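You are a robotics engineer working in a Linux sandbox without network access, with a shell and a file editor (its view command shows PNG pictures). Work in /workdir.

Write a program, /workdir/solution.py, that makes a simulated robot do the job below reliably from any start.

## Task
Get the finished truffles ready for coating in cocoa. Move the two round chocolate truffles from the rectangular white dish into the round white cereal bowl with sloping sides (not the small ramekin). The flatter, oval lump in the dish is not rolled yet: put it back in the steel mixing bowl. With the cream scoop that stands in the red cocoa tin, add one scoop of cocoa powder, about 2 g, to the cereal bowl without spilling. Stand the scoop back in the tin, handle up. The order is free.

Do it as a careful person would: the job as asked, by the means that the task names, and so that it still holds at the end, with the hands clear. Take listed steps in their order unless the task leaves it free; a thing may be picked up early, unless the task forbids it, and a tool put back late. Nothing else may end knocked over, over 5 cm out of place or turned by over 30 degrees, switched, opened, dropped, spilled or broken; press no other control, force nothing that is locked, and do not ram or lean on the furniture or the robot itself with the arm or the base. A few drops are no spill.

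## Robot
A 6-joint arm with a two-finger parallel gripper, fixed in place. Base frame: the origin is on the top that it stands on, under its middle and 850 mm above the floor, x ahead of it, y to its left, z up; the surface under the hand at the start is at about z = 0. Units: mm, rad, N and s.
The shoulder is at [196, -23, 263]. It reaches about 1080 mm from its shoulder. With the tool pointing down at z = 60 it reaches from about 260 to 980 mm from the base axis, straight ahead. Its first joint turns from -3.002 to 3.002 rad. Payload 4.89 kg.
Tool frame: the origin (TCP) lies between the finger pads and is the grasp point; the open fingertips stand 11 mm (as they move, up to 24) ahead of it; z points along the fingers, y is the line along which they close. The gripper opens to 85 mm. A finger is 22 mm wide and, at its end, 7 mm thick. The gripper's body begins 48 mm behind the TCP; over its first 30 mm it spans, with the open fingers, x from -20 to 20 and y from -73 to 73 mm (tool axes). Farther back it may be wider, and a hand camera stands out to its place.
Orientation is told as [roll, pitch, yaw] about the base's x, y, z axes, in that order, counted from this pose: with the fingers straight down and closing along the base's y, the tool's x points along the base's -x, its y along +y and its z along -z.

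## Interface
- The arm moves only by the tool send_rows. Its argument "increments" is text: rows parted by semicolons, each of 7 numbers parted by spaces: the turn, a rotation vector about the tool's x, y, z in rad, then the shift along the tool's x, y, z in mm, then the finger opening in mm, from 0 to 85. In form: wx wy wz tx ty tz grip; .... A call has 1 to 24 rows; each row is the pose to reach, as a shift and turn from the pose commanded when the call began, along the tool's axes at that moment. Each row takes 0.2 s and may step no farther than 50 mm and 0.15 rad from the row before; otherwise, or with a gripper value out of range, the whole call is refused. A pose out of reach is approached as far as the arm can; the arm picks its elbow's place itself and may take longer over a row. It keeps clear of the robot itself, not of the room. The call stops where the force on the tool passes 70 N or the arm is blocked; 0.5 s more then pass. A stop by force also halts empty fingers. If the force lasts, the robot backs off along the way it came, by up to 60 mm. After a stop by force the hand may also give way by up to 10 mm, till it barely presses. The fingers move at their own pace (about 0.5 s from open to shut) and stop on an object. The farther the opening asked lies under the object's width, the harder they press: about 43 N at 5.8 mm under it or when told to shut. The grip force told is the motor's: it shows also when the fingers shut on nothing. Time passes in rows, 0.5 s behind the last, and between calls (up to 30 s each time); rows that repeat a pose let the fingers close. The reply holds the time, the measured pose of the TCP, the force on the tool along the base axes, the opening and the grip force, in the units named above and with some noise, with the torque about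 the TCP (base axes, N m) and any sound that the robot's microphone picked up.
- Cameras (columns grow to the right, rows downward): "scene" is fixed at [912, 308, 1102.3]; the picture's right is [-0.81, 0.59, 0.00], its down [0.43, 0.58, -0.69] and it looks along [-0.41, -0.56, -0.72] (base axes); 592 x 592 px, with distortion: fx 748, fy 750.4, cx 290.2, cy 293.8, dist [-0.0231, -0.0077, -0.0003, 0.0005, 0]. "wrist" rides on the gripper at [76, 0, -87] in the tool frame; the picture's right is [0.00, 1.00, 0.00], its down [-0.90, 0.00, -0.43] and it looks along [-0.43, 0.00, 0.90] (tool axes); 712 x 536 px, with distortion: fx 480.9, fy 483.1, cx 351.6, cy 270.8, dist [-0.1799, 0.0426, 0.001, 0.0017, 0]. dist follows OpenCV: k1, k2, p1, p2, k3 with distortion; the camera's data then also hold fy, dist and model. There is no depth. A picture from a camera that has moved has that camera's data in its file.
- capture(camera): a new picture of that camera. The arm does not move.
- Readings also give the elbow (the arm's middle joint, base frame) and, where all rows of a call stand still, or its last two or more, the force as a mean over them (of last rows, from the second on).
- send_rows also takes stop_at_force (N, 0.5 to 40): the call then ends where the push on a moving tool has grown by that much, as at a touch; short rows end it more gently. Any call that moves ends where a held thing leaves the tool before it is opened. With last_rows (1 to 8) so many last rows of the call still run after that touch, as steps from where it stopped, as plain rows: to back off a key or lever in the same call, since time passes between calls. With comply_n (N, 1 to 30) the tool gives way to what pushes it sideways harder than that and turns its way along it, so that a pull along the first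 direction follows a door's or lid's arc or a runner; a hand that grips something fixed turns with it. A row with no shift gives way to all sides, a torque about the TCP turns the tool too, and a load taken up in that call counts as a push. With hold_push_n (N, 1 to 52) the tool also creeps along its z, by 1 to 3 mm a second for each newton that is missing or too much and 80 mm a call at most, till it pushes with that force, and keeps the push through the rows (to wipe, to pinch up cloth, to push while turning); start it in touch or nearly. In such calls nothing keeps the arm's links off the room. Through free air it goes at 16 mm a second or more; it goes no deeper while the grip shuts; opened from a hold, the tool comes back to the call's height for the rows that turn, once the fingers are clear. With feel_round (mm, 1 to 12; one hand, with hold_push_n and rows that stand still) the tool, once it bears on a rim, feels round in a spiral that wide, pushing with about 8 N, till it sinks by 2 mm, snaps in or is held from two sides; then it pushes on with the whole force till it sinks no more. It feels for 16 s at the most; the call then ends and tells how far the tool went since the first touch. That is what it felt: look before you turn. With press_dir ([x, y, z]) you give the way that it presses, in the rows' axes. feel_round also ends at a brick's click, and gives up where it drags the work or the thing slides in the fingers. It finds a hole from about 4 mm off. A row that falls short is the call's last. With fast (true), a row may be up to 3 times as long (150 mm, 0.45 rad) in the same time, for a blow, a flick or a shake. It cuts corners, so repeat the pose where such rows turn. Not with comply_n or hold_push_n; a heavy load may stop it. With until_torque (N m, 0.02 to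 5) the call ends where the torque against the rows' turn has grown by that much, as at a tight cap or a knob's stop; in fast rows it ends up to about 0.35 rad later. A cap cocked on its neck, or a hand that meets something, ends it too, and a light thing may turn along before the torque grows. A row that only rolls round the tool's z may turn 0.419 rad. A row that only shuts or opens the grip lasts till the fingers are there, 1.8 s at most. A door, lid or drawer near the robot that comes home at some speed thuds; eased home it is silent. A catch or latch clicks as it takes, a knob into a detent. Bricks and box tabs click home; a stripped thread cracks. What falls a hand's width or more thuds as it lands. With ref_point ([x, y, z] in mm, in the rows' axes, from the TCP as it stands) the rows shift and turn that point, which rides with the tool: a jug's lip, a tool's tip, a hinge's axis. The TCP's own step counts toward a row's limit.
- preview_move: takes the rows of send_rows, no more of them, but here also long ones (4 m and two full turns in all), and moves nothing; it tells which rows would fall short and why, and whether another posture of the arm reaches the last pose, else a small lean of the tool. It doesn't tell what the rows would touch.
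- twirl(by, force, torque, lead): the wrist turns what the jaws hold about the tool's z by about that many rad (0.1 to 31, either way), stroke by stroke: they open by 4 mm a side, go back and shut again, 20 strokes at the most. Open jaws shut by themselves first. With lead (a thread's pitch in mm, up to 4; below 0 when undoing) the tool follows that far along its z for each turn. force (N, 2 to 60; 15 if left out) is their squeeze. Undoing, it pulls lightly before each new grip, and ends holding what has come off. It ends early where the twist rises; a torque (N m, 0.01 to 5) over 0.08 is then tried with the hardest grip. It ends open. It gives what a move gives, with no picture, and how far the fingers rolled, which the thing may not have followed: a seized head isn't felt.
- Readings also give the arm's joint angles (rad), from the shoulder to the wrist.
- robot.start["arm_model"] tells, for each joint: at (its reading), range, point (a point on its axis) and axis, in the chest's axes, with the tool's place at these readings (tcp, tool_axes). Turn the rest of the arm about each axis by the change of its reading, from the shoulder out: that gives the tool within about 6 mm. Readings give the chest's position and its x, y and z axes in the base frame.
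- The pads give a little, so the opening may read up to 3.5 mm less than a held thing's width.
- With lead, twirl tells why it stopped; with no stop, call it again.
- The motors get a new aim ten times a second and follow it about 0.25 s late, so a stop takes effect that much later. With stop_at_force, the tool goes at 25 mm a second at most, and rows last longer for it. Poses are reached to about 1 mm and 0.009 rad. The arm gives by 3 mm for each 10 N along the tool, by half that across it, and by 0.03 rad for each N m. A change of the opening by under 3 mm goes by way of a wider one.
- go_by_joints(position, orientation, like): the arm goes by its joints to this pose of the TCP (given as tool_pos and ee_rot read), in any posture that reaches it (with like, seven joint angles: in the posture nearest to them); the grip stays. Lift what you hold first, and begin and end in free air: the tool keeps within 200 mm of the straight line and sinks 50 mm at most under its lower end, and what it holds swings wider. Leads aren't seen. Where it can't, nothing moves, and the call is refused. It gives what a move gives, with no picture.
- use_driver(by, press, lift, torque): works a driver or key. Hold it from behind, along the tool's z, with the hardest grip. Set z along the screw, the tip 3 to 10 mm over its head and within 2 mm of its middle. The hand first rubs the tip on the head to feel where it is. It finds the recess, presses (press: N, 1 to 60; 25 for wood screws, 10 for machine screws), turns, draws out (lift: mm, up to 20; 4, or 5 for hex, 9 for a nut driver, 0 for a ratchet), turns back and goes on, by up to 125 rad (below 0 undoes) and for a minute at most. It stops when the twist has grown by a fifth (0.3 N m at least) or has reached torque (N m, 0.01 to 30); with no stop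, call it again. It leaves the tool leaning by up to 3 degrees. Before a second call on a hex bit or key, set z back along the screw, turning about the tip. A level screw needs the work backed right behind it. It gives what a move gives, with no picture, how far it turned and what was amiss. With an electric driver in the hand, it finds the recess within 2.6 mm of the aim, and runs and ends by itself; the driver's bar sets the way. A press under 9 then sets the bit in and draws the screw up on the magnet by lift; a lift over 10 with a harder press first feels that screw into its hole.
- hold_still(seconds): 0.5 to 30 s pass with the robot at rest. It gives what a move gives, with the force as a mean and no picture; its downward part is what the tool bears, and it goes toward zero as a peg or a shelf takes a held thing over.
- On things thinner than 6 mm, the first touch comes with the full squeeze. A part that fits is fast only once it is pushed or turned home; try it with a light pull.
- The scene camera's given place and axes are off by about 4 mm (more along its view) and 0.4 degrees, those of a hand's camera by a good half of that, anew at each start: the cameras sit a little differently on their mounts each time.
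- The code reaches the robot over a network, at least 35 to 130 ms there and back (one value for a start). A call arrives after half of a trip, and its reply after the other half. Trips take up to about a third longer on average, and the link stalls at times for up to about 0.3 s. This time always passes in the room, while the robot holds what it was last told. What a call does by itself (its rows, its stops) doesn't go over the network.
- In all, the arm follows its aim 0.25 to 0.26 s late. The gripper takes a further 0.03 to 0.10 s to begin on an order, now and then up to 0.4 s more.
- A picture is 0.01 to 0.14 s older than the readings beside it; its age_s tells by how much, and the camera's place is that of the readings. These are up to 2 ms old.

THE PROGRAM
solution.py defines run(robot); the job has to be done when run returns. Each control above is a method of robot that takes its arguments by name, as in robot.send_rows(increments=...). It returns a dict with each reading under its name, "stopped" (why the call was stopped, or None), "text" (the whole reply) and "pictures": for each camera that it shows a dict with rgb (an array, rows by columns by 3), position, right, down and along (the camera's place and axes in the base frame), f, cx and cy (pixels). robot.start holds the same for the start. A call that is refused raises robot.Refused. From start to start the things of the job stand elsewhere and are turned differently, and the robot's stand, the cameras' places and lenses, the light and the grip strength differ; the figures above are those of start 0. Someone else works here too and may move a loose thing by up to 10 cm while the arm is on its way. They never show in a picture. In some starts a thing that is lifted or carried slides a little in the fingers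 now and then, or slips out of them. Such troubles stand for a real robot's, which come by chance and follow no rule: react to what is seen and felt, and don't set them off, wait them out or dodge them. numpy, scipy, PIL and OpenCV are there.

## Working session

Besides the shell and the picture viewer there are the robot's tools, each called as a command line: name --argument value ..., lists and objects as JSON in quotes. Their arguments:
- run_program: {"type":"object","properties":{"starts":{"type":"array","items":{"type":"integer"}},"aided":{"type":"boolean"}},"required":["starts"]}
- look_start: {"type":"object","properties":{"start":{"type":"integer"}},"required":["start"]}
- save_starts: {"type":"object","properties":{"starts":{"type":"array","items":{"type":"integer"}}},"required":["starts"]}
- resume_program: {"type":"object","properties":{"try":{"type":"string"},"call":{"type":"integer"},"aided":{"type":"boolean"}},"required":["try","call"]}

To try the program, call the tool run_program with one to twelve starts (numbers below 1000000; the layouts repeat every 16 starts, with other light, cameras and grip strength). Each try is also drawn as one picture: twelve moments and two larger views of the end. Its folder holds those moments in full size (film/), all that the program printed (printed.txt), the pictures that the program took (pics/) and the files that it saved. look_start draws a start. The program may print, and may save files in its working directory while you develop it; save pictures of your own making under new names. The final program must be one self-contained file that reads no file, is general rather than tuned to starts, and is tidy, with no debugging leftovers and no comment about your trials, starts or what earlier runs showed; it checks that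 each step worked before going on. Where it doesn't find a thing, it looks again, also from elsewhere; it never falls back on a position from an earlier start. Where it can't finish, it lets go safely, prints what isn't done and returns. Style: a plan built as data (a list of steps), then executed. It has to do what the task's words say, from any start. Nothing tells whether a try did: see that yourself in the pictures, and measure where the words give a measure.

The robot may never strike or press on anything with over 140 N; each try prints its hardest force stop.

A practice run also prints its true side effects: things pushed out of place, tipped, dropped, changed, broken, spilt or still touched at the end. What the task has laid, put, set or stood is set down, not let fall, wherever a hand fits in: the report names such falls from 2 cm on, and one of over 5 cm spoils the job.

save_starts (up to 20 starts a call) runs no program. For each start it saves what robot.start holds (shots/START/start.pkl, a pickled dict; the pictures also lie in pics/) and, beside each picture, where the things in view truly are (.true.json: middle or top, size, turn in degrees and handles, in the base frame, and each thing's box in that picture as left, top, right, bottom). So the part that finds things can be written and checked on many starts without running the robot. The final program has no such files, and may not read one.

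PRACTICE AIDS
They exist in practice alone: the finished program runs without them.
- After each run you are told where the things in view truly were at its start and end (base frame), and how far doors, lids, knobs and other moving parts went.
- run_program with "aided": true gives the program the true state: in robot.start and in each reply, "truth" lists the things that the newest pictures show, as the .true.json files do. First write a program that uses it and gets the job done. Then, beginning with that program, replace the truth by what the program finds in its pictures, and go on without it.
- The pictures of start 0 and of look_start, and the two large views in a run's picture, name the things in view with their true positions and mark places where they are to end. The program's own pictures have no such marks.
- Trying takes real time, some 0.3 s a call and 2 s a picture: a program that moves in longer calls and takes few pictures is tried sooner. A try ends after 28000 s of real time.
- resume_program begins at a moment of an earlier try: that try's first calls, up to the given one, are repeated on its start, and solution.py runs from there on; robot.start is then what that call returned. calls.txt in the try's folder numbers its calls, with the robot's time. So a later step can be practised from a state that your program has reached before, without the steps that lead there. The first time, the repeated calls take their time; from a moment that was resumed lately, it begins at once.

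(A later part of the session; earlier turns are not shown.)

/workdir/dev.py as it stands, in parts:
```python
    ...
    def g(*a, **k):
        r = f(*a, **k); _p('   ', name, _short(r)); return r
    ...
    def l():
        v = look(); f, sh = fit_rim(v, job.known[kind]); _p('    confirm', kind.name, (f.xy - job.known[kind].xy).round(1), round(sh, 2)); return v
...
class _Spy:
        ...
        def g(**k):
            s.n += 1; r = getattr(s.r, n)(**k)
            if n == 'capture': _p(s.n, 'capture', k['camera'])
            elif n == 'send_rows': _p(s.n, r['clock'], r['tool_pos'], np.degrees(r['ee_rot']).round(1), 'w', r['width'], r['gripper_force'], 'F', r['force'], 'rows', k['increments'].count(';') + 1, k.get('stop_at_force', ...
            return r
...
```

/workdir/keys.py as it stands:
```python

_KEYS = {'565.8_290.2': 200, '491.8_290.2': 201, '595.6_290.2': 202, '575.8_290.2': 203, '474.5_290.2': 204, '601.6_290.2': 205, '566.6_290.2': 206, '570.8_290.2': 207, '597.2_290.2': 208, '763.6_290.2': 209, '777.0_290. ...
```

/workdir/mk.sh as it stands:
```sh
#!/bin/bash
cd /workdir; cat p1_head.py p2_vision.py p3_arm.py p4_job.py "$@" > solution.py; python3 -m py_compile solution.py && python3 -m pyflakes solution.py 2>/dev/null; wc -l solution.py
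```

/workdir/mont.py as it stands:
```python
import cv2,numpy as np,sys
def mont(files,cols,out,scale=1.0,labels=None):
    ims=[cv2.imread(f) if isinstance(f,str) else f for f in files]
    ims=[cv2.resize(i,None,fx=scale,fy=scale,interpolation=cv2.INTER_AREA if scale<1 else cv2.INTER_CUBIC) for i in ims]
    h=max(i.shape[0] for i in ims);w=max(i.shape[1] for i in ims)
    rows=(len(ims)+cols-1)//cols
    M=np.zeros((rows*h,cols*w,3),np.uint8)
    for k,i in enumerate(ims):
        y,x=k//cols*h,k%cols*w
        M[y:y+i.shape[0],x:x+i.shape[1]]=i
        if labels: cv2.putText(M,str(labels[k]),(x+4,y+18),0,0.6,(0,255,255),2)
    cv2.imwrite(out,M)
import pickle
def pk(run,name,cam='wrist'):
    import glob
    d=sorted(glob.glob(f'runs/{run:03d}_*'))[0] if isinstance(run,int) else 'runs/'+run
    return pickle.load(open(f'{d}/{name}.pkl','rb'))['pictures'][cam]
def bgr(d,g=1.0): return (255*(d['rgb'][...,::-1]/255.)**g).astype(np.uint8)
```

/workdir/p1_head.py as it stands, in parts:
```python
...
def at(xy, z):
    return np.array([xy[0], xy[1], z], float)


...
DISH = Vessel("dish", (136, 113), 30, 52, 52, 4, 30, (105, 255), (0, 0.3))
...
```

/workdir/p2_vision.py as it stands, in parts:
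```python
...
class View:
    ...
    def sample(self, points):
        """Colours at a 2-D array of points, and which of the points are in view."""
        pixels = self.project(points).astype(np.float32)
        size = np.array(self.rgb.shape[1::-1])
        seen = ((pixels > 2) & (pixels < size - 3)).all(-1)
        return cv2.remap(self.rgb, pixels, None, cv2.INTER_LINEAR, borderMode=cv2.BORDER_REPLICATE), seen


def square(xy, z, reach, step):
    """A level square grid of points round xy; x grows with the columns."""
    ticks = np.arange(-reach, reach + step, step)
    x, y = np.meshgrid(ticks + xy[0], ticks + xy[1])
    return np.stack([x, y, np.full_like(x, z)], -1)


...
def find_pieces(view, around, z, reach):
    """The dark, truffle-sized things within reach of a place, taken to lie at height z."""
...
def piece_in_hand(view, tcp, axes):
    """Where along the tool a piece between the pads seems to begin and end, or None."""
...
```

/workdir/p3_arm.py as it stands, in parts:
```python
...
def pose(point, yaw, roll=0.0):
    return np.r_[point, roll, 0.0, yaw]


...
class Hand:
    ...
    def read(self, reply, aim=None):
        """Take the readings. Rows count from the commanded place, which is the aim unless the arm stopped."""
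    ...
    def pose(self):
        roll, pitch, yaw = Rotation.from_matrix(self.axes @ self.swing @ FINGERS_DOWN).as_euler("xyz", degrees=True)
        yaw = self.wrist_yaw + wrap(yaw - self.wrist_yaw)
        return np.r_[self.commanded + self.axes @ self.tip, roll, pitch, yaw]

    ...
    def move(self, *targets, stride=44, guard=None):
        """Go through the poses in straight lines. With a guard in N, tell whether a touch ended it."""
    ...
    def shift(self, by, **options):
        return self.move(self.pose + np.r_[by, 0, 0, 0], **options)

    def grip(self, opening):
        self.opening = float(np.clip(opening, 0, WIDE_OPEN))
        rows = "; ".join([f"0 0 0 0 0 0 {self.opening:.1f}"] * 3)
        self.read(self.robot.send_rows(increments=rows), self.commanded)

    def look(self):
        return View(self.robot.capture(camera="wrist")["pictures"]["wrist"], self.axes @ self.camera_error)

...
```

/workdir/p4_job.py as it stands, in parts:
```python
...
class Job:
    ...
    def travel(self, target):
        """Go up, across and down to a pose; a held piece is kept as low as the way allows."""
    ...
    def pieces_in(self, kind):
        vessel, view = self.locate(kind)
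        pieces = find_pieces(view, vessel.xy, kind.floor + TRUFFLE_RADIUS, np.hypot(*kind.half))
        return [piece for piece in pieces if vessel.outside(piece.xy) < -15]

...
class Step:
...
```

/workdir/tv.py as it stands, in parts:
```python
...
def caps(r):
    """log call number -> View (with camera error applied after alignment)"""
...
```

```bash
cd /workdir; grep -A 40 "== add a scoop" runs/017_start211/log.txt | tail -22 | cut -c1-170; echo; head -30 runs/017_start210/log.txt | cut -c1-170; echo; grep -A 32 "== move the first" runs/017_start208/log.txt | cut -c1-170
```

```text
    find_vessel None
119 186.8 [434.2, -515.8, 359.0] [ -0.1   0.  -95.8] w 50.2 0.1 F [-1.0, 0.4, 0.3] rows 5  
120 capture wrist
    find_vessel None
121 189.2 [276.9, -328.1, 361.0] [ -0.1  -0.1 -95.8] w 50.2 0.1 F [-0.4, 0.6, -0.7] rows 8  
122 capture scene
    find_vessel cocoa tin [ 432.8 -531.6] s0.989
123 192.1 [435.4, -523.2, 341.5] [ -0.1   0.  -95.8] w 50.2 0.0 F [-0.9, 0.3, 0.6] rows 8  
124 capture wrist
    find_vessel None
125 195.1 [-21.9, -500.8, 374.1] [   0.3    0.4 -140.2] w 50.2 0.1 F [0.3, 0.7, -0.2] rows 14  
126 196.3 [-22.0, -500.8, 374.1] [   0.2    0.3 -140.1] w 50.2 0.1 F [0.1, 0.1, 0.5] rows 3  
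127 197.5 [-22.0, -500.8, 374.1] [   0.2    0.3 -140.1] w 50.2 0.1 F [0.2, 0.8, -1.1] rows 3  
128 198.7 [-22.0, -500.8, 374.1] [   0.2    0.3 -140.1] w 50.2 0.0 F [-0.2, 0.7, -0.5] rows 3  
129 201.9 [432.1, -546.0, 267.4] [ -0.3  -0.1 -95.7] w 50.2 0.0 F [0.3, 0.2, 0.5] rows 13  
130 capture wrist
    find_vessel None
131 203.6 [433.7, -517.8, 358.5] [  0.1  -0.1 -96. ] w 50.2 0.0 F [0.4, 0.8, 0.0] rows 5  
132 capture wrist
    find_vessel None
133 206.0 [277.0, -329.3, 360.7] [  0.1  -0.1 -96. ] w 50.2 0.1 F [-0.5, 0.2, 0.2] rows 8  
134 capture scene

== find the vessels
== align the wrist camera
1 1.4 [264.6, -340.1, 360.1] [0. 0. 0.] w 85.3 0.0 F [0.3, 0.1, 0.4] rows 4  
2 capture scene
3 5.0 [37.8, -444.1, 374.7] [   0.1    0.1 -102.9] w 85.3 0.1 F [-0.3, -0.5, 0.3] rows 22  
4 6.2 [38.0, -444.0, 374.6] [   0.     0.1 -102.9] w 85.3 0.1 F [-0.4, 0.1, -0.6] rows 3  
5 7.3 [38.1, -444.0, 374.6] [   0.1    0.1 -102.9] w 85.3 0.0 F [0.0, 0.4, 0.5] rows 3  
6 8.7 [38.1, -444.0, 374.6] [   0.1    0.1 -102.9] w 49.7 0.0 F [0.0, -0.2, -0.4] rows 3  
7 9.5 [38.0, -444.0, 374.6] [   0.1    0.1 -102.9] w 49.7 0.0 F [-0.9, -0.3, -0.1] rows 3  
8 10.7 [38.0, -444.0, 374.6] [   0.     0.1 -102.9] w 49.7 0.0 F [0.1, -0.4, -0.1] rows 3  
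9 11.8 [38.1, -444.0, 374.6] [   0.1    0.1 -102.9] w 49.7 0.1 F [-0.4, -0.3, -0.6] rows 3  
10 13.2 [38.1, -444.0, 374.6] [   0.1    0.1 -102.9] w 49.7 0.0 F [-0.6, 0.6, -0.9] rows 3  
11 13.9 [38.0, -444.0, 374.6] [   0.     0.1 -102.9] w 49.7 0.0 F [0.3, -0.5, -0.6] rows 3  
12 15.1 [38.1, -444.0, 374.6] [   0.1    0.1 -102.9] w 49.7 0.0 F [0.6, -0.1, 0.1] rows 3  
13 16.2 [38.1, -444.0, 374.6] [   0.1    0.1 -102.9] w 49.7 0.1 F [0.5, -0.3, -0.3] rows 3  
14 17.4 [38.1, -444.0, 374.6] [   0.1    0.1 -102.9] w 49.7 0.0 F [-0.2, 0.0, 0.7] rows 3  
camera error [0. 0. 0.]
== put the lump back in the mixing bowl
15 18.1 [38.1, -444.0, 374.6] [   0.1    0.1 -102.9] w 49.7 0.0 F [-0.3, -0.4, 0.3] rows 3  
16 19.3 [38.1, -444.0, 374.6] [   0.1    0.1 -102.9] w 49.7 0.0 F [-0.2, -0.4, 0.2] rows 3  
17 20.4 [38.1, -444.0, 374.6] [   0.1    0.1 -102.9] w 49.7 0.1 F [0.8, 0.1, 0.1] rows 3  
18 21.6 [38.1, -444.0, 374.6] [   0.     0.1 -102.9] w 49.7 0.1 F [0.2, 0.3, 0.6] rows 3  
19 22.4 [38.1, -444.0, 374.6] [   0.1    0.1 -102.9] w 49.7 0.1 F [-0.4, 0.2, 0.9] rows 3  
20 23.5 [38.1, -444.0, 374.6] [   0.1    0.1 -102.9] w 49.7 0.2 F [-0.3, 0.1, 0.3] rows 3  
21 24.7 [38.1, -444.0, 374.6] [   0.1    0.1 -102.9] w 49.7 0.0 F [0.1, -0.7, -0.2] rows 3  
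22 25.8 [38.0, -444.0, 374.6] [   0.     0.1 -102.9] w 49.7 0.0 F [-0.5, -0.2, -0.3] rows 3  
23 26.6 [38.1, -444.0, 374.6] [   0.     0.1 -102.9] w 49.7 0.0 F [0.9, 0.3, -0.9] rows 3  
24 27.7 [38.0, -444.0, 374.6] [   0.     0.1 -102.9] w 49.7 0.1 F [0.0, -0.4, 0.0] rows 3  
25 28.9 [38.0, -444.0, 374.6] [   0.     0.1 -102.9] w 49.7 0.0 F [-0.9, -0.2, -0.2] rows 3  
26 30.0 [38.1, -444.0, 374.6] [   0.1    0.1 -102.9] w 49.7 0.0 F [0.0, -0.5, -0.2] rows 3  

== move the first truffle to the cereal bowl
31 60.3 [635.8, -390.1, 193.6] [ -0.2   0.  -76. ] w 50.6 0.1 F [0.5, 0.1, 0.0] rows 14  
32 capture wrist
    find_vessel cereal bowl [ 635.3 -378.3] s0.999
    find_pieces 
33 63.0 [638.2, -596.9, 302.0] [  0.   -0.1 -89.1] w 50.6 0.0 F [0.2, -0.6, -0.7] rows 9  
34 capture wrist
    find_vessel dish [ 636.4 -622.9] s0.998
    find_pieces ([ 682.8 -587.2] 32.2x30.9 a72 s0.29) ([ 688.4 -537.3] 34.3x32.5 a60 s0.44)
35 65.7 [682.8, -590.4, 136.2] [ -0.2   0.1 -90.1] w 47.7 0.2 F [-0.5, 0.3, -0.6] rows 6  
36 capture wrist
    find_pieces ([ 682.5 -587.5] 32.5x30.6 a79 s0.30)
37 67.0 [682.9, -589.1, 103.6] [  0.1  -0.3 -90.1] w 47.7 0.0 F [-0.8, -0.4, -0.1] rows 3  
38 69.6 [684.6, -586.5, 64.7] [  0.1   0.2 -90.1] w 47.7 0.0 F [-0.1, -0.7, 0.2] rows 10 4 
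39 capture wrist
    piece_in_hand [-14.  46.]
40 72.1 [684.1, -586.9, 31.8] [  0.1   0.2 -90.1] w 47.7 0.0 F [0.2, -0.4, 0.6] rows 9 4 
41 capture wrist
    piece_in_hand [-10.  49.]
42 73.8 [683.9, -586.8, 30.8] [  0.2   0.1 -90. ] w 27.0 0.1 F [-0.6, -0.3, -1.0] rows 3  stopped in row 3: the held thing left the tool; the commanded pose is now the me
43 76.0 [685.2, -585.9, 115.4] [  0.2   0.1 -90. ] w 27.0 0.1 F [-0.6, 0.0, 0.0] rows 8  
44 capture wrist
    piece_in_hand None
45 77.3 [685.2, -586.0, 115.4] [  0.2   0.1 -90. ] w 27.0 0.1 F [0.1, -0.8, 0.0] rows 3  
46 78.7 [684.1, -586.7, 130.6] [  0.2   0.1 -90. ] w 27.0 0.2 F [-0.3, 0.2, 0.0] rows 4  
47 capture wrist
    piece_in_hand None
48 80.2 [684.1, -586.7, 130.6] [  0.2   0.1 -90. ] w 49.8 0.1 F [0.7, -0.2, -0.9] rows 3  
49 83.2 [637.2, -388.8, 198.4] [  0.   -0.1 -75.8] w 49.8 0.1 F [0.7, 0.2, -0.4] rows 12  
50 capture wrist
    find_vessel cereal bowl [ 635.5 -378.3] s1.000
    find_pieces 
51 85.8 [634.7, -597.8, 302.4] [ -0.2   0.3 -89.4] w 49.8 0.1 F [-0.3, -1.1, 0.5] rows 9  
```

```bash
cd /workdir && grep -A 14 "== add a scoop" runs/017_start211/log.txt | cut -c1-170; echo; grep -A 75 "== move the first" runs/017_start208/log.txt | tail -42| cut -c1-170; grep "left the tool" runs/*/log.txt | cut -c1-250; python3 - <<'EOF'
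import pickle
d=pickle.load(open('shots/210/start.pkl','rb')); print(d['arm_model']); print(d['joint angles'])
EOF
```

```text
== add a scoop of cocoa to the cereal bowl
105 168.6 [201.1, -208.6, 266.3] [  0.2   0.1 -89.4] w 50.2 0.0 F [-0.5, -0.5, -0.9] rows 16  
106 capture wrist
    find_vessel None
107 170.3 [200.0, -181.3, 360.6] [ -0.3  -0.2 -89.4] w 50.2 0.1 F [0.4, -0.5, 0.9] rows 5  
108 capture wrist
    find_vessel None
109 172.3 [318.7, -289.5, 361.8] [ -0.4  -0.2 -89.4] w 50.2 0.1 F [0.6, 0.4, 0.1] rows 6  
110 capture scene
    find_vessel cocoa tin [ 433.  -531.7] s0.988
111 175.3 [432.2, -523.7, 341.8] [  0.1   0.1 -96.2] w 50.2 0.0 F [0.3, 0.1, -0.1] rows 8  
112 capture wrist
    find_vessel None
113 178.3 [-24.2, -504.5, 375.3] [   0.4   -0.1 -140.3] w 50.2 0.0 F [0.3, -0.3, -1.1] rows 14  
114 179.5 [-23.5, -504.5, 375.0] [   0.2   -0.2 -140.2] w 50.2 0.1 F [-0.4, -0.9, 0.1] rows 3  

    find_vessel dish [ 636.5 -622.8] s0.999
    find_pieces ([ 688.8 -537.2] 34.3x32.5 a58 s0.45) ([ 684.8 -588. ] 34.4x23.6 a87 s0.27)
53 89.2 [688.0, -537.3, 136.1] [  0.1   0.  -89.9] w 48.4 0.1 F [-0.3, -0.6, 0.0] rows 8  
54 capture wrist
    find_pieces ([ 688.  -537.5] 31.2x30.0 a16 s0.27)
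55 90.6 [686.6, -539.8, 104.1] [  0.1   0.  -89.9] w 48.4 0.0 F [0.5, 0.7, 0.3] rows 3  
56 93.4 [689.1, -538.1, 63.1] [ -0.2  -0.2 -90.3] w 48.4 0.1 F [-0.1, 0.3, -0.3] rows 11 4 
57 capture wrist
    piece_in_hand [-15.  53.]
58 95.9 [689.3, -537.8, 30.3] [  0.2   0.2 -89.7] w 48.4 0.1 F [0.1, -0.4, 0.1] rows 9 4 
59 capture wrist
    piece_in_hand [-30.  53.]
60 97.4 [689.3, -537.8, 30.4] [  0.2   0.2 -89.7] w 26.8 2.3 F [-0.7, 0.3, 0.4] rows 3  
61 99.6 [690.1, -537.0, 115.2] [  0.2   0.2 -89.7] w 26.8 0.6 F [0.9, -0.5, 0.4] rows 8  
62 capture wrist
    piece_in_hand [-10.  49.]
63 101.7 [646.7, -410.9, 127.4] [  0.1  -0.2 -76.1] w 26.8 1.2 F [0.3, -0.4, 0.5] rows 7  
64 capture wrist
    find_vessel cereal bowl [ 635.8 -378.3] s0.998
    find_pieces 
65 103.4 [633.6, -361.6, 125.7] [ -0.1   0.3 -79.9] w 26.8 1.3 F [0.6, -0.7, -0.2] rows 4  
66 capture wrist
    confirm cereal bowl [-0.5 -0.2] 0.85
    piece_in_hand [-11.  48.]
67 106.1 [632.7, -361.2, 87.2] [ -0.3  -0.1 -79.9] w 26.8 1.0 F [0.6, -0.3, -0.5] rows 10 2 
68 capture wrist
    confirm cereal bowl [-0.6  0.7] 0.77
69 109.6 [632.7, -361.9, 35.6] [  0.1   0.1 -79.9] w 26.8 1.0 F [0.9, -0.4, 0.5] rows 13 2.5 
70 111.0 [632.7, -361.9, 35.7] [  0.1   0.1 -79.9] w 36.8 0.1 F [0.6, -0.3, 0.2] rows 3  
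71 112.9 [632.2, -361.3, 76.7] [  0.1   0.1 -79.9] w 36.8 0.1 F [0.2, 0.3, -0.4] rows 7  
72 114.3 [633.2, -362.0, 150.8] [  0.1   0.2 -79.9] w 36.8 0.0 F [1.6, 0.1, 0.7] rows 4  
73 115.7 [633.3, -362.0, 150.8] [  0.1   0.2 -79.9] w 50.7 0.1 F [0.2, -0.6, 0.0] rows 3  
74 117.1 [639.5, -388.4, 199.0] [  0.   -0.3 -75.8] w 50.7 0.1 F [1.0, -0.3, -0.5] rows 4  
75 capture wrist
    find_vessel cereal bowl [ 635.7 -378.1] s0.999
    find_pieces ([ 633.2 -360.8] 35.6x29.2 a-83 s0.30)
== move the second truffle to the cereal bowl
76 118.6 [638.6, -387.8, 198.1] [  0.   -0.3 -75.8] w 50.7 0.1 F [-0.3, 0.0, -0.2] rows 3  
77 capture wrist
    find_vessel cereal bowl [ 635.4 -378.2] s0.999
    find_pieces ([ 633.  -360.8] 35.6x29.0 a-82 s0.29)
78 121.3 [634.9, -597.5, 302.5] [  0.    0.6 -89.3] w 50.7 0.0 F [-0.2, -0.1, -0.7] rows 9  
runs/017_start208/log.txt:42 73.8 [683.9, -586.8, 30.8] [  0.2   0.1 -90. ] w 27.0 0.1 F [-0.6, -0.3, -1.0] rows 3  stopped in row 3: the held thing left the tool; the commanded pose is now the measured one
{'at': [-1.32628, -0.14957, 0.0, 1.90433, 1.75458, 1.57115, -1.3261], 'range': [[-2.96706, 2.96706], [-1.65806, 1.95477], [0.0, 0.0], [0.03491, 2.86234], [-1.15192, 4.76475], [-2.96706, 2.96706], [-3.05433, 3.05433]], 'point': [[60.0, 0.0, 0.0], [193.9, 33.4, 0.0], [193.9, 33.4, 0.0], [51.5, 63.2, 420.3], [144.7, -310.8, 348.6], [268.0, -280.0, 348.6], [292.1, -377.1, 248.6]], 'axis': [[0.0, 0.0, 1.0], [0.9703, 0.242, 0.0], [0.0, 0.0, 0.0], [0.9703, 0.242, 0.0], [-0.9703, -0.242, 0.0], [-0.242, 0.9703, 0.0], [-0.0003, -0.0001, -1.0]], 'slides': [False, False, False, False, False, False, False], 'tcp': [292.1, -377.1, 106.6], 'tool_axes': [[-1.0, 0.0002, 0.0003], [0.0002, 1.0, -0.0001], [-0.0003, -0.0001, -1.0]]}
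[-1.326, -0.15, 0.0, 1.904, 1.754, 1.571, -1.326]
```

```bash
cd /workdir && grep -A 32 "== move the second" runs/017_start208/log.txt | sed -n 7,24p | cut -c1-170; python3 - <<'EOF'
from tv import *
from mont import mont
C=caps('017_start208'); ks=[k for k in sorted(C) if 34<=k<=104]
o=[];l=[]
for k in ks:
    v=C[k]
    if v.tcp[1]<-560 and v.tcp[0]>600:
        o.append(v.sample(square([684,-587],20,35,0.3))[0][...,::-1].astype(np.uint8)); l.append(k)
v=[v for v in C.values() if len(v.res)==2 and 'cereal' in v.res[0] and v.res[1].count('(')==2][-1]
o.append(v.sample(square([636,-379],23,35,0.3))[0][...,::-1].astype(np.uint8)); l.append('bowl'); print(v.res)
mont([(255*(x/255.)**0.6).astype(np.uint8) for x in o],5,'v/a.png',1.0,l)
EOF
```

```text
79 capture wrist
    find_vessel dish [ 636.5 -622.5] s0.999
    find_pieces ([ 684.3 -587.4] 34.6x24.5 a-89 s0.26)
80 124.2 [686.1, -588.6, 132.2] [  0.1  -0.3 -88.8] w 40.8 0.1 F [0.1, -0.1, -1.3] rows 6  
81 capture wrist
    find_pieces ([ 683.2 -590.1] 34.8x25.1 a90 s0.27)
82 125.5 [683.5, -592.3, 103.5] [ -0.2   0.  -88.8] w 40.8 0.2 F [0.0, -0.3, 0.4] rows 3  
83 128.1 [683.0, -590.4, 62.1] [ -0.2   0.  -88.8] w 40.8 0.0 F [0.4, 0.3, -0.6] rows 10 4 
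84 capture wrist
    piece_in_hand [-16.  50.]
85 130.7 [681.3, -590.9, 27.6] [  0.1  -0.3 -89.3] w 40.8 0.0 F [0.2, -0.5, 0.9] rows 10 4 stopped in row 10: the force on the tool changed by as much as was asked; the c
86 capture wrist
    piece_in_hand [-11.  51.]
87 132.2 [681.2, -591.0, 29.0] [  0.   -0.3 -89.3] w 21.6 2.5 F [-1.8, 1.0, 3.7] rows 3  
88 134.4 [681.1, -591.4, 111.9] [  0.1  -0.3 -89.3] w 21.4 0.7 F [0.7, -0.1, 0.3] rows 8  
89 capture wrist
    piece_in_hand [-12.  46.]
90 137.1 [641.0, -410.2, 127.6] [  0.1   0.  -75.9] w 21.4 1.5 F [0.1, 0.2, -1.5] rows 10  
['find_vessel cereal bowl [ 635.6 -378. ] s0.999', 'find_pieces ([ 633.2 -359.9] 35.5x28.9 a-84 s0.34) ([ 639.  -396.4] 34.0x23.0 a-90 s0.29)']
```

View /workdir/v/a.png

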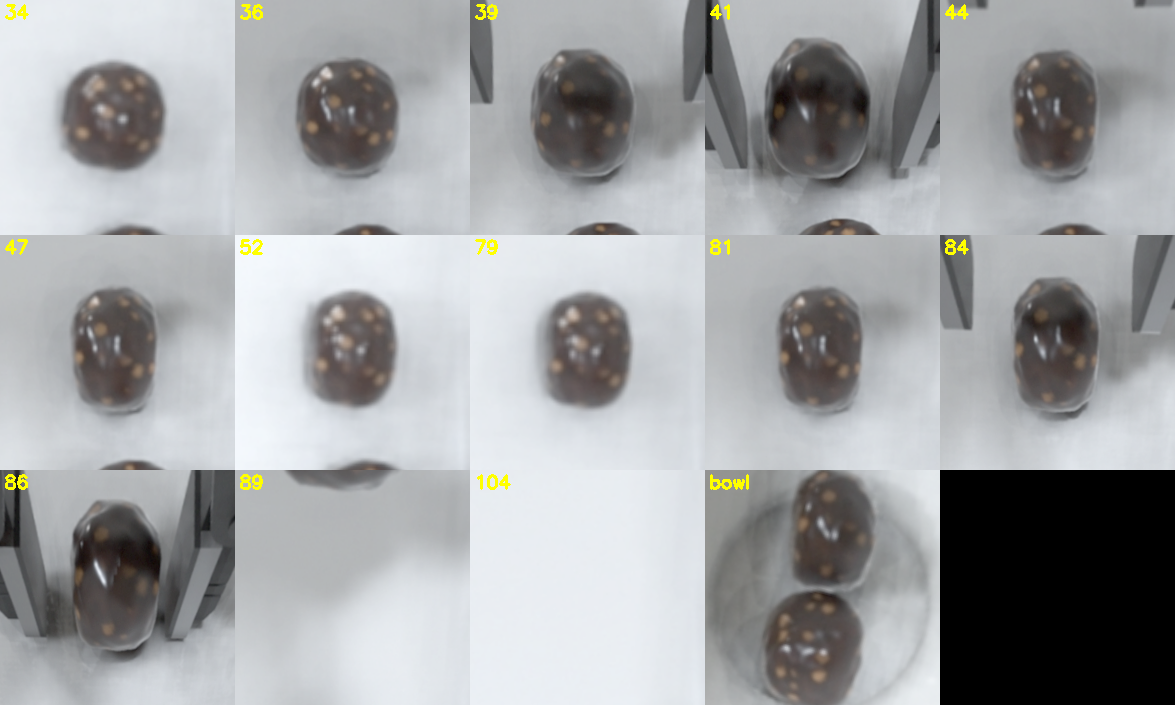

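```bash
cd /workdir && cat > grips.py <<'EOF'
import glob,re,sys,numpy as np
num=lambda s:np.array(re.findall(r'-?\d+\.?\d*',s),float)
for d in sorted(sum([glob.glob(f'runs/{a}_start*') for a in sys.argv[1:]],[])):
    L=open(d+'/log.txt').read().split('\n'); out=[]; last=None; pw=None;pt=0
    for i,l in enumerate(L):
        if 'find_pieces (' in l: last=l
        m=re.match(r'(\d+) (\S+) \[(.*?)\] .* w (\S+) (\S+) F',l)
        if m:
            w=float(m[4]); z=num(m[3])[2]; t=float(m[2])
            if pw and pw-w>8 and z<45:
                p=re.search(r'(\S+)x(\S+) a',last); out.append(f'{p[1]}x{p[2]}>{w}({m[5]},{t-pt:.1f}s)')
            pw=w;pt=t
    b=[L[i+1] for i,l in enumerate(L[:-1]) if 'find_vessel cereal' in l and L[i+1].count('(')==2]
    print(d[5:],*out,'|',re.findall(r'(\S+x\S+) a',b[-1]) if b else '')
EOF
python3 grips.py 013 015 017; sed -n 40,44p runs/017_start208/calls.txt | cut -c1-250
```

```text
013_start0 44.0x29.9>25.6(1.5,1.5s) 32.3x31.1>26.7(1.8,1.4s) 33.6x32.2>27.9(0.9,1.5s) | ['32.3x29.8', '36.2x29.6']
013_start23 44.7x31.0>26.4(0.7,1.6s) 34.9x30.6>26.5(1.0,1.6s) 33.8x32.2>28.1(0.9,1.5s) | ['36.8x25.4', '35.1x29.8']
013_start26 44.3x30.3>24.1(1.1,1.6s) 32.7x30.6>26.1(1.1,1.4s) 33.0x32.2>27.7(0.7,1.4s) | 
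015_start100 44.1x30.1>25.8(1.3,1.4s) 33.1x31.9>28.6(1.4,1.4s) 32.0x31.2>28.1(1.3,1.4s) | ['36.8x30.3', '30.8x30.7']
015_start101 43.8x29.9>25.5(1.2,1.4s) 32.7x30.9>27.6(0.1,1.4s) 32.2x28.1>27.9(1.3,1.4s) | ['32.1x29.6', '34.0x28.6']
015_start102 44.0x29.9>25.7(2.4,1.5s) 32.9x31.6>26.1(1.1,1.6s) 32.1x31.1>28.9(0.7,1.4s) | ['35.9x28.0', '31.1x30.6']
015_start103 43.7x29.8>25.3(1.1,1.6s) 31.7x30.5>27.4(1.3,1.5s) 32.5x31.6>28.8(1.2,1.6s) | ['34.8x29.6', '33.2x30.8']
015_start104 43.9x29.8>26.1(1.7,1.5s) 31.8x31.0>27.4(0.8,1.5s) 32.7x31.9>28.9(0.8,1.5s) | ['34.0x30.5', '34.7x29.2']
015_start105 44.0x30.1>25.7(1.1,1.5s) 32.6x30.6>27.6(1.4,1.5s) 31.4x31.0>28.3(1.1,1.5s) | ['34.0x29.8', '34.8x28.5']
015_start106 43.8x29.8>25.8(2.1,1.6s) 32.7x31.6>28.4(1.3,1.5s) 31.9x30.8>28.7(1.0,1.6s) | ['31.3x30.1', '34.4x29.3']
015_start107 42.3x30.2>26.3(0.8,1.6s) 33.0x32.3>26.7(1.6,1.8s) 32.1x31.1>28.6(0.8,1.5s) | ['35.7x28.1', '31.3x29.9']
015_start108 43.9x29.8>25.7(1.4,1.5s) 32.9x31.8>28.9(1.2,1.6s) 32.1x30.8>29.1(0.8,1.5s) | ['31.4x30.8', '41.5x29.1']
015_start109 44.0x30.0>25.2(1.6,1.5s) 33.0x31.7>26.5(1.6,1.7s) 32.3x31.2>26.7(1.1,1.6s) | ['35.4x27.9', '31.1x30.5']
015_start110 44.3x29.8>25.7(1.7,1.5s) 33.1x31.9>29.4(1.2,1.5s) 32.2x27.0>26.6(1.3,1.7s) | ['33.0x29.8', '38.0x30.7']
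015_start111 44.0x30.0>25.6(1.2,1.6s) 32.7x32.0>28.6(1.2,1.6s) 32.0x31.3>29.0(1.0,1.6s) | ['36.4x29.7', '31.2x30.3']
017_start200 43.9x29.8>25.5(2.1,1.5s) 44.6x27.9>21.4(2.9,1.7s) 32.7x31.5>28.8(1.1,1.5s) 31.8x28.1>28.7(0.3,1.4s) | ['31.3x30.1', '34.4x29.4']
017_start201 44.0x29.8>25.6(1.4,1.6s) 33.0x30.5>26.5(1.3,1.6s) 33.1x32.3>29.1(1.0,1.6s) | ['34.9x30.5', '35.5x26.2']
017_start202 44.0x29.9>25.8(1.3,1.5s) 32.0x30.7>26.1(1.1,1.7s) 33.3x31.8>26.6(1.5,1.7s) 32.4x29.3>28.3(1.3,1.4s) | ['36.1x27.9', '31.2x29.2']
017_start203 44.1x29.9>25.7(1.8,1.4s) 32.9x31.6>26.4(1.2,1.7s) 32.3x31.4>25.9(1.1,1.9s) 34.1x28.8>26.4(1.3,1.5s) | ['34.4x27.5', '32.7x27.8']
017_start204 43.7x29.6>26.6(2.6,1.5s) 32.6x31.6>28.3(0.7,1.5s) 32.1x30.7>28.7(0.1,1.4s) | ['34.8x29.9', '32.6x29.4']
017_start205 43.8x30.0>25.4(2.1,1.5s) 32.0x31.0>27.6(1.0,1.5s) 32.6x32.3>28.4(0.8,1.5s) | ['34.6x30.7', '35.5x30.3']
017_start206 44.3x30.4>26.5(1.0,1.5s) 33.4x31.9>28.9(1.1,6.1s) 32.7x26.3>29.2(0.5,1.4s) | ['31.6x31.5', '36.7x31.7']
017_start207 43.8x30.0>25.4(1.7,1.6s) 31.8x31.0>27.7(1.5,1.9s) 32.6x32.3>29.0(0.8,1.5s) | ['35.1x29.2', '33.8x30.3']
017_start208 43.8x29.6>25.5(1.3,1.4s) 32.5x30.6>27.0(0.1,1.7s) 31.2x30.0>26.8(2.3,1.5s) 34.8x25.1>21.6(2.5,1.5s) | ['35.5x28.9', '34.0x23.0']
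017_start209 43.8x29.7>25.7(1.6,1.9s) 32.8x31.7>28.6(1.5,1.5s) 32.0x31.1>29.2(1.1,1.5s) | ['34.6x29.1', '31.2x29.9']
017_start210 | 
017_start211 43.8x30.0>25.5(1.7,1.5s) 32.8x31.6>28.6(1.2,1.5s) 32.0x30.8>28.9(1.1,1.5s) | ['31.4x30.2', '36.2x25.9']
40 72.1 s send_rows
41 72.2 s capture
42 73.8 s send_rows
43 76.0 s send_rows
44 76.1 s capture
```

```bash
cd /workdir; cat > dev_grip.py <<'EOF'

def _rows(h, ws, wiggle=False):
    rows = [f'0 0 0 {0.3*(-1)**i if wiggle else 0} 0 0 {w:.1f}' for i, w in enumerate(ws)] + [f'0 0 0 0 0 0 {ws[-1]:.1f}'] * 2
    h.opening = ws[-1]; r = h.robot.send_rows(increments='; '.join(rows)); h.read(r, h.commanded); return r
def _across(p, yaw): return p.width + (p.length - p.width) * np.sin(np.radians(p.angle - yaw)) ** 2
def _exp(job):
    h = job.hand; out = []
    p = job.robot.start['pictures']['scene']; case = _KEYS['%.1f_%.1f' % (p['f'], p['cx'])] - 200
    pieces = sorted(job.pieces_in(DISH), key=lambda p: p.elongation)[:2]; n = case
    for p in pieces:
        xy = p.xy
        for yaw in (-90, -20, -130, -60):
            n += 1; mode = n % 4; h.opening = 48
            job.travel(pose(at(xy, 134), yaw)); p = find_pieces(h.look(), xy, 20, 25)[0]; xy = p.xy
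            w = _across(p, yaw); cmd = min(w, 33) - 3.5
            h.move(pose(at(xy, 70), yaw)); h.move(pose(at(xy, 31), yaw), stride=10)
            t = h.robot.send_rows(increments='0 0 0 0 0 0 48')['clock']
            if mode == 0: r = _rows(h, [cmd])
            if mode == 1: _rows(h, [cmd + 7]); r = _rows(h, [cmd])
            if mode == 2: r = _rows(h, list(cmd + 3.3 * np.arange(4, -1, -1)))
            if mode == 3: r = _rows(h, list(cmd + 1.0 * np.arange(12, -1, -1)), True)
            h.shift(12 * Z, stride=6); w2 = h.width; g2 = h.robot.hold_still(seconds=0.5)['gripper_force']
            e = piece_in_hand(h.look(), h.tcp, h.axes)
            h.shift(-12 * Z, stride=6); h.grip(45); h.move(pose(at(xy, 134), yaw), stride=30)
            q = find_pieces(h.look(), xy, 20, 25)[0]; xy = q.xy
            out.append(dict(mode=mode, yaw=yaw, w=w, cmd=cmd, got=r['width'], gf=r['gripper_force'], dt=r['clock'] - t, stop=bool(r['stopped']), w2=w2, g2=g2, e=None if e is None else list(e), after=_across(q, yaw)))
            json.dump(out, open('g.json', 'w'))
def _try(job):
    try: _exp(job)
    except IndexError: print('lost')
PLAN = PLAN[:3] + [Step('exp', _try, attempts=1)]
EOF
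./mk.sh dev.py keys.py dev_grip.py
```

```text
1083 solution.py
```

run_program --starts '[200,201,202,203,205,208,209,211]'

```text
start 200: the program ran to its end; ended at 214 s after 141 calls; force stops 0; side effects: none; picture: runs/018_start200/film.png
truly, at the start (base frame, mm): chocolate truffle middle [688.0, -537.0, 20.0]; cereal bowl middle [612.0, -327.0, 34.0], turned -156.0 degrees; chocolate truffle middle [683.0, -587.0, 21.0]; truffle mix lump middle [633.0, -636.0, 16.0]; steel mixing bowl middle [247.0, -613.0, 55.0], turned 6.0 degrees; cream scoop middle [507.0, -150.0, 96.0], turned 180.0 degrees; red cocoa tin middle [530.0, -150.0, 74.0], turned -90.0 degrees; chocolate truffle mix middle [249.0, -610.0, 17.0]; food processor bowl middle [333.0, -261.0, 73.0], turned -155.0 degrees; wooden spatula middle [367.0, -249.0, 85.0], turned 10.0 degrees
truly, at the end (base frame, mm): chocolate truffle middle [687.0, -539.0, 21.0]; cereal bowl middle [612.0, -327.0, 34.0], turned -156.0 degrees; chocolate truffle middle [683.0, -596.0, 20.0]; steel mixing bowl middle [247.0, -613.0, 55.0], turned 6.0 degrees; cream scoop middle [507.0, -150.0, 96.0], turned 180.0 degrees; red cocoa tin middle [530.0, -150.0, 74.0], turned -90.0 degrees; white ceramic dish middle [638.0, -621.0, 26.0], turned -91.0 degrees
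All done.

start 201: the program ran to its end; ended at 215 s after 139 calls; force stops 0; side effects: none; picture: runs/018_start201/film.png
truly, at the start (base frame, mm): chocolate truffle middle [688.0, -487.0, 20.0]; cereal bowl middle [635.0, -264.0, 34.0], turned -164.0 degrees; chocolate truffle middle [683.0, -537.0, 21.0]; truffle mix lump middle [633.0, -586.0, 16.0]; steel mixing bowl middle [320.0, -583.0, 55.0], turned 89.0 degrees; cream scoop middle [507.0, -100.0, 96.0], turned 180.0 degrees; red cocoa tin middle [530.0, -100.0, 74.0], turned -90.0 degrees; wooden spatula middle [367.0, -199.0, 85.0], turned 10.0 degrees; food processor bowl middle [333.0, -211.0, 73.0], turned -155.0 degrees; chocolate truffle mix middle [317.0, -581.0, 17.0]
truly, at the end (base frame, mm): chocolate truffle middle [688.0, -486.0, 21.0]; cereal bowl middle [635.0, -264.0, 34.0], turned -164.0 degrees; chocolate truffle middle [689.0, -543.0, 20.0]; truffle mix lump middle [318.0, -584.0, 39.0]; steel mixing bowl middle [320.0, -583.0, 55.0], turned 89.0 degrees; cream scoop middle [507.0, -100.0, 96.0], turned 180.0 degrees; red cocoa tin middle [530.0, -100.0, 74.0], turned -90.0 degrees; white ceramic dish middle [638.0, -570.0, 26.0], turned -91.0 degrees; chocolate truffle mix middle [317.0, -581.0, 16.0]; wooden spatula middle [367.0, -199.0, 85.0], turned 10.0 degrees
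All done.

start 202: the program ran to its end; ended at 214 s after 138 calls; force stops 0; side effects: none; picture: runs/018_start202/film.png
truly, at the start (base frame, mm): chocolate truffle middle [688.0, -538.0, 20.0]; cereal bowl middle [615.0, -355.0, 34.0], turned 13.0 degrees; chocolate truffle middle [683.0, -588.0, 21.0]; truffle mix lump middle [633.0, -636.0, 16.0]; steel mixing bowl middle [283.0, -599.0, 55.0], turned 97.0 degrees; cream scoop middle [507.0, -150.0, 96.0], turned 180.0 degrees; red cocoa tin middle [530.0, -150.0, 74.0], turned -90.0 degrees; wooden spatula middle [366.0, -249.0, 85.0], turned 10.0 degrees; food processor bowl middle [333.0, -261.0, 73.0], turned -155.0 degrees; sponge middle [330.0, 0.0, 16.0]
truly, at the end (base frame, mm): chocolate truffle middle [687.0, -527.0, 18.0]; cereal bowl middle [615.0, -355.0, 34.0], turned 13.0 degrees; chocolate truffle middle [688.0, -582.0, 20.0]; truffle mix lump middle [276.0, -588.0, 39.0]; steel mixing bowl middle [283.0, -599.0, 55.0], turned 97.0 degrees; cream scoop middle [507.0, -150.0, 96.0], turned 180.0 degrees; red cocoa tin middle [530.0, -150.0, 74.0], turned -90.0 degrees; white ceramic dish middle [638.0, -617.0, 26.0], turned -90.0 degrees; chocolate truffle mix middle [280.0, -598.0, 16.0]; wooden spatula middle [366.0, -249.0, 85.0], turned 10.0 degrees; food processor bowl middle [333.0, -261.0, 73.0], turned -155.0 degrees
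All done.

start 203: the program ran to its end; ended at 213 s after 139 calls; force stops 0; side effects: none; picture: runs/018_start203/film.png
truly, at the start (base frame, mm): chocolate truffle middle [688.0, -437.0, 20.0]; cereal bowl middle [667.0, -243.0, 34.0], turned 84.0 degrees; chocolate truffle middle [683.0, -487.0, 21.0]; truffle mix lump middle [633.0, -536.0, 16.0]; steel mixing bowl middle [285.0, -509.0, 55.0], turned -75.0 degrees; cream scoop middle [507.0, -50.0, 96.0], turned 180.0 degrees; red cocoa tin middle [530.0, -50.0, 74.0], turned -90.0 degrees; cocoa tin top [530.0, -50.0, 4.0], turned -90.0 degrees; wooden spatula middle [367.0, -149.0, 85.0], turned 10.0 degrees; food processor bowl middle [333.0, -161.0, 73.0], turned -155.0 degrees
truly, at the end (base frame, mm): chocolate truffle middle [693.0, -434.0, 19.0]; cereal bowl middle [667.0, -243.0, 34.0], turned 84.0 degrees; chocolate truffle middle [683.0, -485.0, 20.0]; truffle mix lump middle [286.0, -501.0, 39.0]; steel mixing bowl middle [285.0, -509.0, 55.0], turned -75.0 degrees; cream scoop middle [507.0, -50.0, 96.0], turned 180.0 degrees; red cocoa tin middle [530.0, -50.0, 74.0], turned -90.0 degrees; white ceramic dish middle [638.0, -520.0, 26.0], turned -91.0 degrees; chocolate truffle mix middle [288.0, -510.0, 16.0]
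All done.

start 205: the program ran to its end; ended at 216 s after 138 calls; force stops 0; side effects: none; picture: runs/018_start205/film.png
truly, at the start (base frame, mm): chocolate truffle middle [688.0, -488.0, 20.0]; cereal bowl middle [597.0, -264.0, 34.0], turned 133.0 degrees; chocolate truffle middle [683.0, -538.0, 21.0]; truffle mix lump middle [633.0, -586.0, 16.0]; steel mixing bowl middle [313.0, -552.0, 55.0], turned -67.0 degrees; cream scoop middle [507.0, -100.0, 96.0], turned 180.0 degrees; red cocoa tin middle [530.0, -100.0, 74.0], turned -90.0 degrees; cocoa tin top [530.0, -100.0, 4.0], turned -90.0 degrees; wooden spatula middle [366.0, -199.0, 85.0], turned 10.0 degrees
truly, at the end (base frame, mm): chocolate truffle middle [685.0, -473.0, 20.0]; cereal bowl middle [597.0, -264.0, 34.0], turned 133.0 degrees; chocolate truffle middle [680.0, -532.0, 20.0]; truffle mix lump middle [321.0, -564.0, 38.0]; steel mixing bowl middle [313.0, -552.0, 55.0], turned -67.0 degrees; cream scoop middle [507.0, -100.0, 96.0], turned 180.0 degrees; red cocoa tin middle [530.0, -100.0, 74.0], turned -90.0 degrees; white ceramic dish middle [639.0, -568.0, 26.0], turned -90.0 degrees; chocolate truffle mix middle [316.0, -553.0, 16.0]
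All done.

start 208: the program ran to its end; ended at 247 s after 138 calls; force stops 0; side effects: none; picture: runs/018_start208/film.png
truly, at the start (base frame, mm): chocolate truffle middle [688.0, -537.0, 20.0]; cereal bowl middle [636.0, -379.0, 34.0], turned 5.0 degrees; chocolate truffle middle [683.0, -587.0, 21.0]; truffle mix lump middle [633.0, -636.0, 16.0]; steel mixing bowl middle [248.0, -574.0, 55.0], turned 81.0 degrees; cream scoop middle [507.0, -150.0, 96.0], turned 180.0 degrees; red cocoa tin middle [530.0, -150.0, 74.0], turned -90.0 degrees; sponge middle [330.0, 0.0, 16.0]; wooden spatula middle [367.0, -249.0, 85.0], turned 10.0 degrees
truly, at the end (base frame, mm): chocolate truffle middle [691.0, -530.0, 20.0]; cereal bowl middle [636.0, -379.0, 34.0], turned 5.0 degrees; chocolate truffle middle [682.0, -583.0, 19.0]; truffle mix lump middle [245.0, -571.0, 40.0]; steel mixing bowl middle [248.0, -574.0, 55.0], turned 80.0 degrees; cream scoop middle [507.0, -150.0, 96.0], turned 180.0 degrees; red cocoa tin middle [530.0, -150.0, 74.0], turned -90.0 degrees; white ceramic dish middle [638.0, -617.0, 26.0], turned -90.0 degrees; wooden spatula middle [367.0, -249.0, 85.0], turned 10.0 degrees; food processor bowl middle [333.0, -261.0, 73.0], turned -155.0 degrees
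All done.

start 209: the program ran to its end; ended at 224 s after 147 calls; force stops 0; side effects: none; picture: runs/018_start209/film.png
truly, at the start (base frame, mm): chocolate truffle middle [688.0, -537.0, 20.0]; cereal bowl middle [686.0, -288.0, 34.0], turned -8.0 degrees; chocolate truffle middle [683.0, -587.0, 21.0]; truffle mix lump middle [633.0, -636.0, 16.0]; steel mixing bowl middle [280.0, -658.0, 55.0], turned 179.0 degrees; cream scoop middle [507.0, -150.0, 96.0], turned 180.0 degrees; red cocoa tin middle [530.0, -150.0, 74.0], turned -90.0 degrees; wooden spatula middle [367.0, -249.0, 85.0], turned 10.0 degrees; food processor bowl middle [333.0, -261.0, 73.0], turned -155.0 degrees; chocolate truffle mix middle [278.0, -661.0, 17.0]
truly, at the end (base frame, mm): chocolate truffle middle [684.0, -534.0, 20.0]; cereal bowl middle [686.0, -288.0, 34.0], turned -8.0 degrees; chocolate truffle middle [679.0, -588.0, 20.0]; steel mixing bowl middle [280.0, -658.0, 55.0], turned 179.0 degrees; cream scoop middle [507.0, -150.0, 96.0], turned 180.0 degrees; red cocoa tin middle [530.0, -150.0, 74.0], turned -90.0 degrees; white ceramic dish middle [639.0, -618.0, 26.0], turned -90.0 degrees; wooden spatula middle [367.0, -249.0, 85.0], turned 10.0 degrees; chocolate truffle mix middle [278.0, -661.0, 16.0]; food processor bowl middle [333.0, -261.0, 73.0], turned -155.0 degrees
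All done.

start 211: the program ran to its end; ended at 217 s after 138 calls; force stops 0; side effects: none; picture: runs/018_start211/film.png
truly, at the start (base frame, mm): chocolate truffle middle [688.0, -537.0, 20.0]; cereal bowl middle [684.0, -234.0, 34.0], turned -177.0 degrees; chocolate truffle middle [683.0, -587.0, 21.0]; truffle mix lump middle [633.0, -636.0, 16.0]; steel mixing bowl middle [342.0, -577.0, 55.0], turned 94.0 degrees; cream scoop middle [507.0, -150.0, 96.0], turned 180.0 degrees; red cocoa tin middle [530.0, -150.0, 74.0], turned -90.0 degrees; wooden spatula middle [367.0, -249.0, 85.0], turned 10.0 degrees; food processor bowl middle [333.0, -261.0, 73.0], turned -155.0 degrees
truly, at the end (base frame, mm): chocolate truffle middle [688.0, -531.0, 19.0]; cereal bowl middle [684.0, -234.0, 34.0], turned -177.0 degrees; chocolate truffle middle [682.0, -586.0, 20.0]; steel mixing bowl middle [342.0, -577.0, 55.0], turned 94.0 degrees; cream scoop middle [507.0, -150.0, 96.0], turned 180.0 degrees; red cocoa tin middle [530.0, -150.0, 74.0], turned -90.0 degrees; white ceramic dish middle [639.0, -618.0, 26.0], turned -90.0 degrees; chocolate truffle mix middle [339.0, -575.0, 16.0]; wooden spatula middle [367.0, -249.0, 85.0], turned 10.0 degrees; food processor bowl middle [333.0, -261.0, 73.0], turned -155.0 degrees
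All done.
```

```bash
cd /workdir && cat > gs.py <<'EOF'
import glob,json,numpy as np,sys
A=[]
for f in sorted(glob.glob(f'runs/{sys.argv[1]}_*/g.json')): A+=json.load(open(f))
for m in sorted({a['mode'] for a in A}):
    B=[a for a in A if a['mode']==m]
    print('mode',m,len(B),'stops',sum(a['stop'] for a in B),'notheld',sum(a['e'] is None or a['e'][0]>-4 for a in B))
    for n,f in (('got-cmd',lambda a:a['got']-a['cmd']),('w2-got',lambda a:a['w2']-a['got']),('after-cmd',lambda a:a['after']-a['cmd']),('dt',lambda a:a['dt']),('gf',lambda a:a['gf']),('g2',lambda a:a['g2'])):
        print('  %-9s'%n,' '.join('%4.1f'%f(a) for a in B))
EOF
python3 gs.py 018
```

```text
mode 0 16 stops 0 notheld 0
  got-cmd    0.4 -0.5 -2.3  0.3  0.2 -0.3 -1.8 -1.4 -1.5 -1.7 -2.0 -1.7  0.0 -2.0  0.1  0.2
  w2-got     0.0  0.0  0.0  0.0  0.0  0.1  0.0  0.0  0.0  0.0  0.0  0.0 -0.4  0.0 -0.4  0.0
  after-cmd  2.2  2.3 -0.8  2.2  3.2  0.6 -0.2  0.7  0.9 -1.3  0.9 -0.4  1.5  1.2  2.6  2.2
  dt         1.4  1.3  1.4  1.4  1.4  1.6  1.5  1.6  1.6  1.6  2.0  1.6  1.4  1.6  1.4  1.4
  gf         1.6  1.2  1.4  1.6  0.8  0.1  1.0  1.6  2.6  1.6  1.2  2.0  0.7  1.1  0.6  0.6
  g2         0.7  0.5  1.2  1.2  0.9  0.4  0.5  0.9  1.3  1.0  1.3  1.3  1.4  1.2  0.6  1.0
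mode 1 16 stops 1 notheld 1
  got-cmd   -1.4  0.3  0.6 -0.3  0.4 -0.2 -2.7 -0.3  0.7  0.2  0.6 -2.3 -0.1 -1.4  0.1 -0.6
  w2-got    -0.3  0.0  0.0  0.0  0.0  0.0  0.0  0.0  0.0  0.4 -0.6 -0.4  0.0  0.0  0.0  0.0
  after-cmd -0.4  2.7  2.8  2.1  1.6  0.5 -0.1  2.7  2.6 -1.5  2.2 -1.7  2.7 -0.0  2.8  0.4
  dt         2.8  2.7  2.8  2.8  2.8  7.4  7.3  2.8  2.8  2.8  2.8  2.8  2.8  3.0  2.8  7.4
  gf         3.2  1.5  0.8  1.3  0.9  0.8  2.0  1.0  1.5  0.1  1.2  2.1  0.9  1.9  0.2  0.6
  g2         2.1  0.6  0.6  0.7  1.0  0.3  0.8  1.1  1.4  0.0  0.5  1.6  0.7  0.9  0.9  0.3
mode 2 16 stops 0 notheld 0
  got-cmd   -1.8 -2.0 -0.5 -0.0  0.8 -0.1 -1.5 -0.9 -1.3 -1.4  0.4 -0.7 -0.7  0.2 -0.0  0.1
  w2-got    -0.6  0.0  0.0  0.0  0.0  0.0  0.0 -0.5  0.0  0.0  0.0  0.0  0.0  0.0  0.0  0.0
  after-cmd  0.6  0.5  2.2  1.3  3.4  0.9  1.0 -0.5  0.5  1.3  3.1 -0.3  1.9  1.2  0.9  1.2
  dt         2.5  2.2  2.5  2.2  2.4  2.3  2.2  2.3  2.2  2.4  7.0 26.0  2.2  2.2  2.4  2.4
  gf         2.0  1.3  0.9  1.4  0.7  1.4  0.9  1.6  1.1  1.4  0.4  0.1  1.2  1.4  1.4  1.5
  g2         1.3  1.1  0.5  0.8  1.0  0.8  1.1  1.0  1.2  0.6  0.4  0.3  0.9  0.4  1.1  1.5
mode 3 16 stops 0 notheld 0
  got-cmd   -0.7  0.9 -0.1 -1.2  0.8  0.5  0.3 -0.8 -0.2  0.2  0.9 -0.6  0.8  0.4  0.7  0.3
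  w2-got     0.0 -0.4  0.0  0.0  0.0  0.0  0.0  0.0  0.0  0.0  0.0  0.0  0.0  0.0  0.0  0.0
  after-cmd  0.5  2.2  2.9  2.4  2.6  2.0  1.4  0.7  2.3  2.9  1.4  1.6  3.1  2.1  2.9  0.3
  dt         4.5  4.4  4.4  4.4  5.1  4.6  4.6  4.8  9.4  4.2  4.4 10.6  4.6  5.9  4.4  4.9
  gf         1.4  0.6  0.9  1.5  0.0  0.6  1.8  0.4  0.9  0.9  1.0  1.8  0.5  0.3  0.5  0.4
  g2         1.5  0.8  1.2  0.6  0.2  0.0  1.6  0.7  0.6  0.6  0.7  1.9  0.4  0.5  0.9  0.5
```

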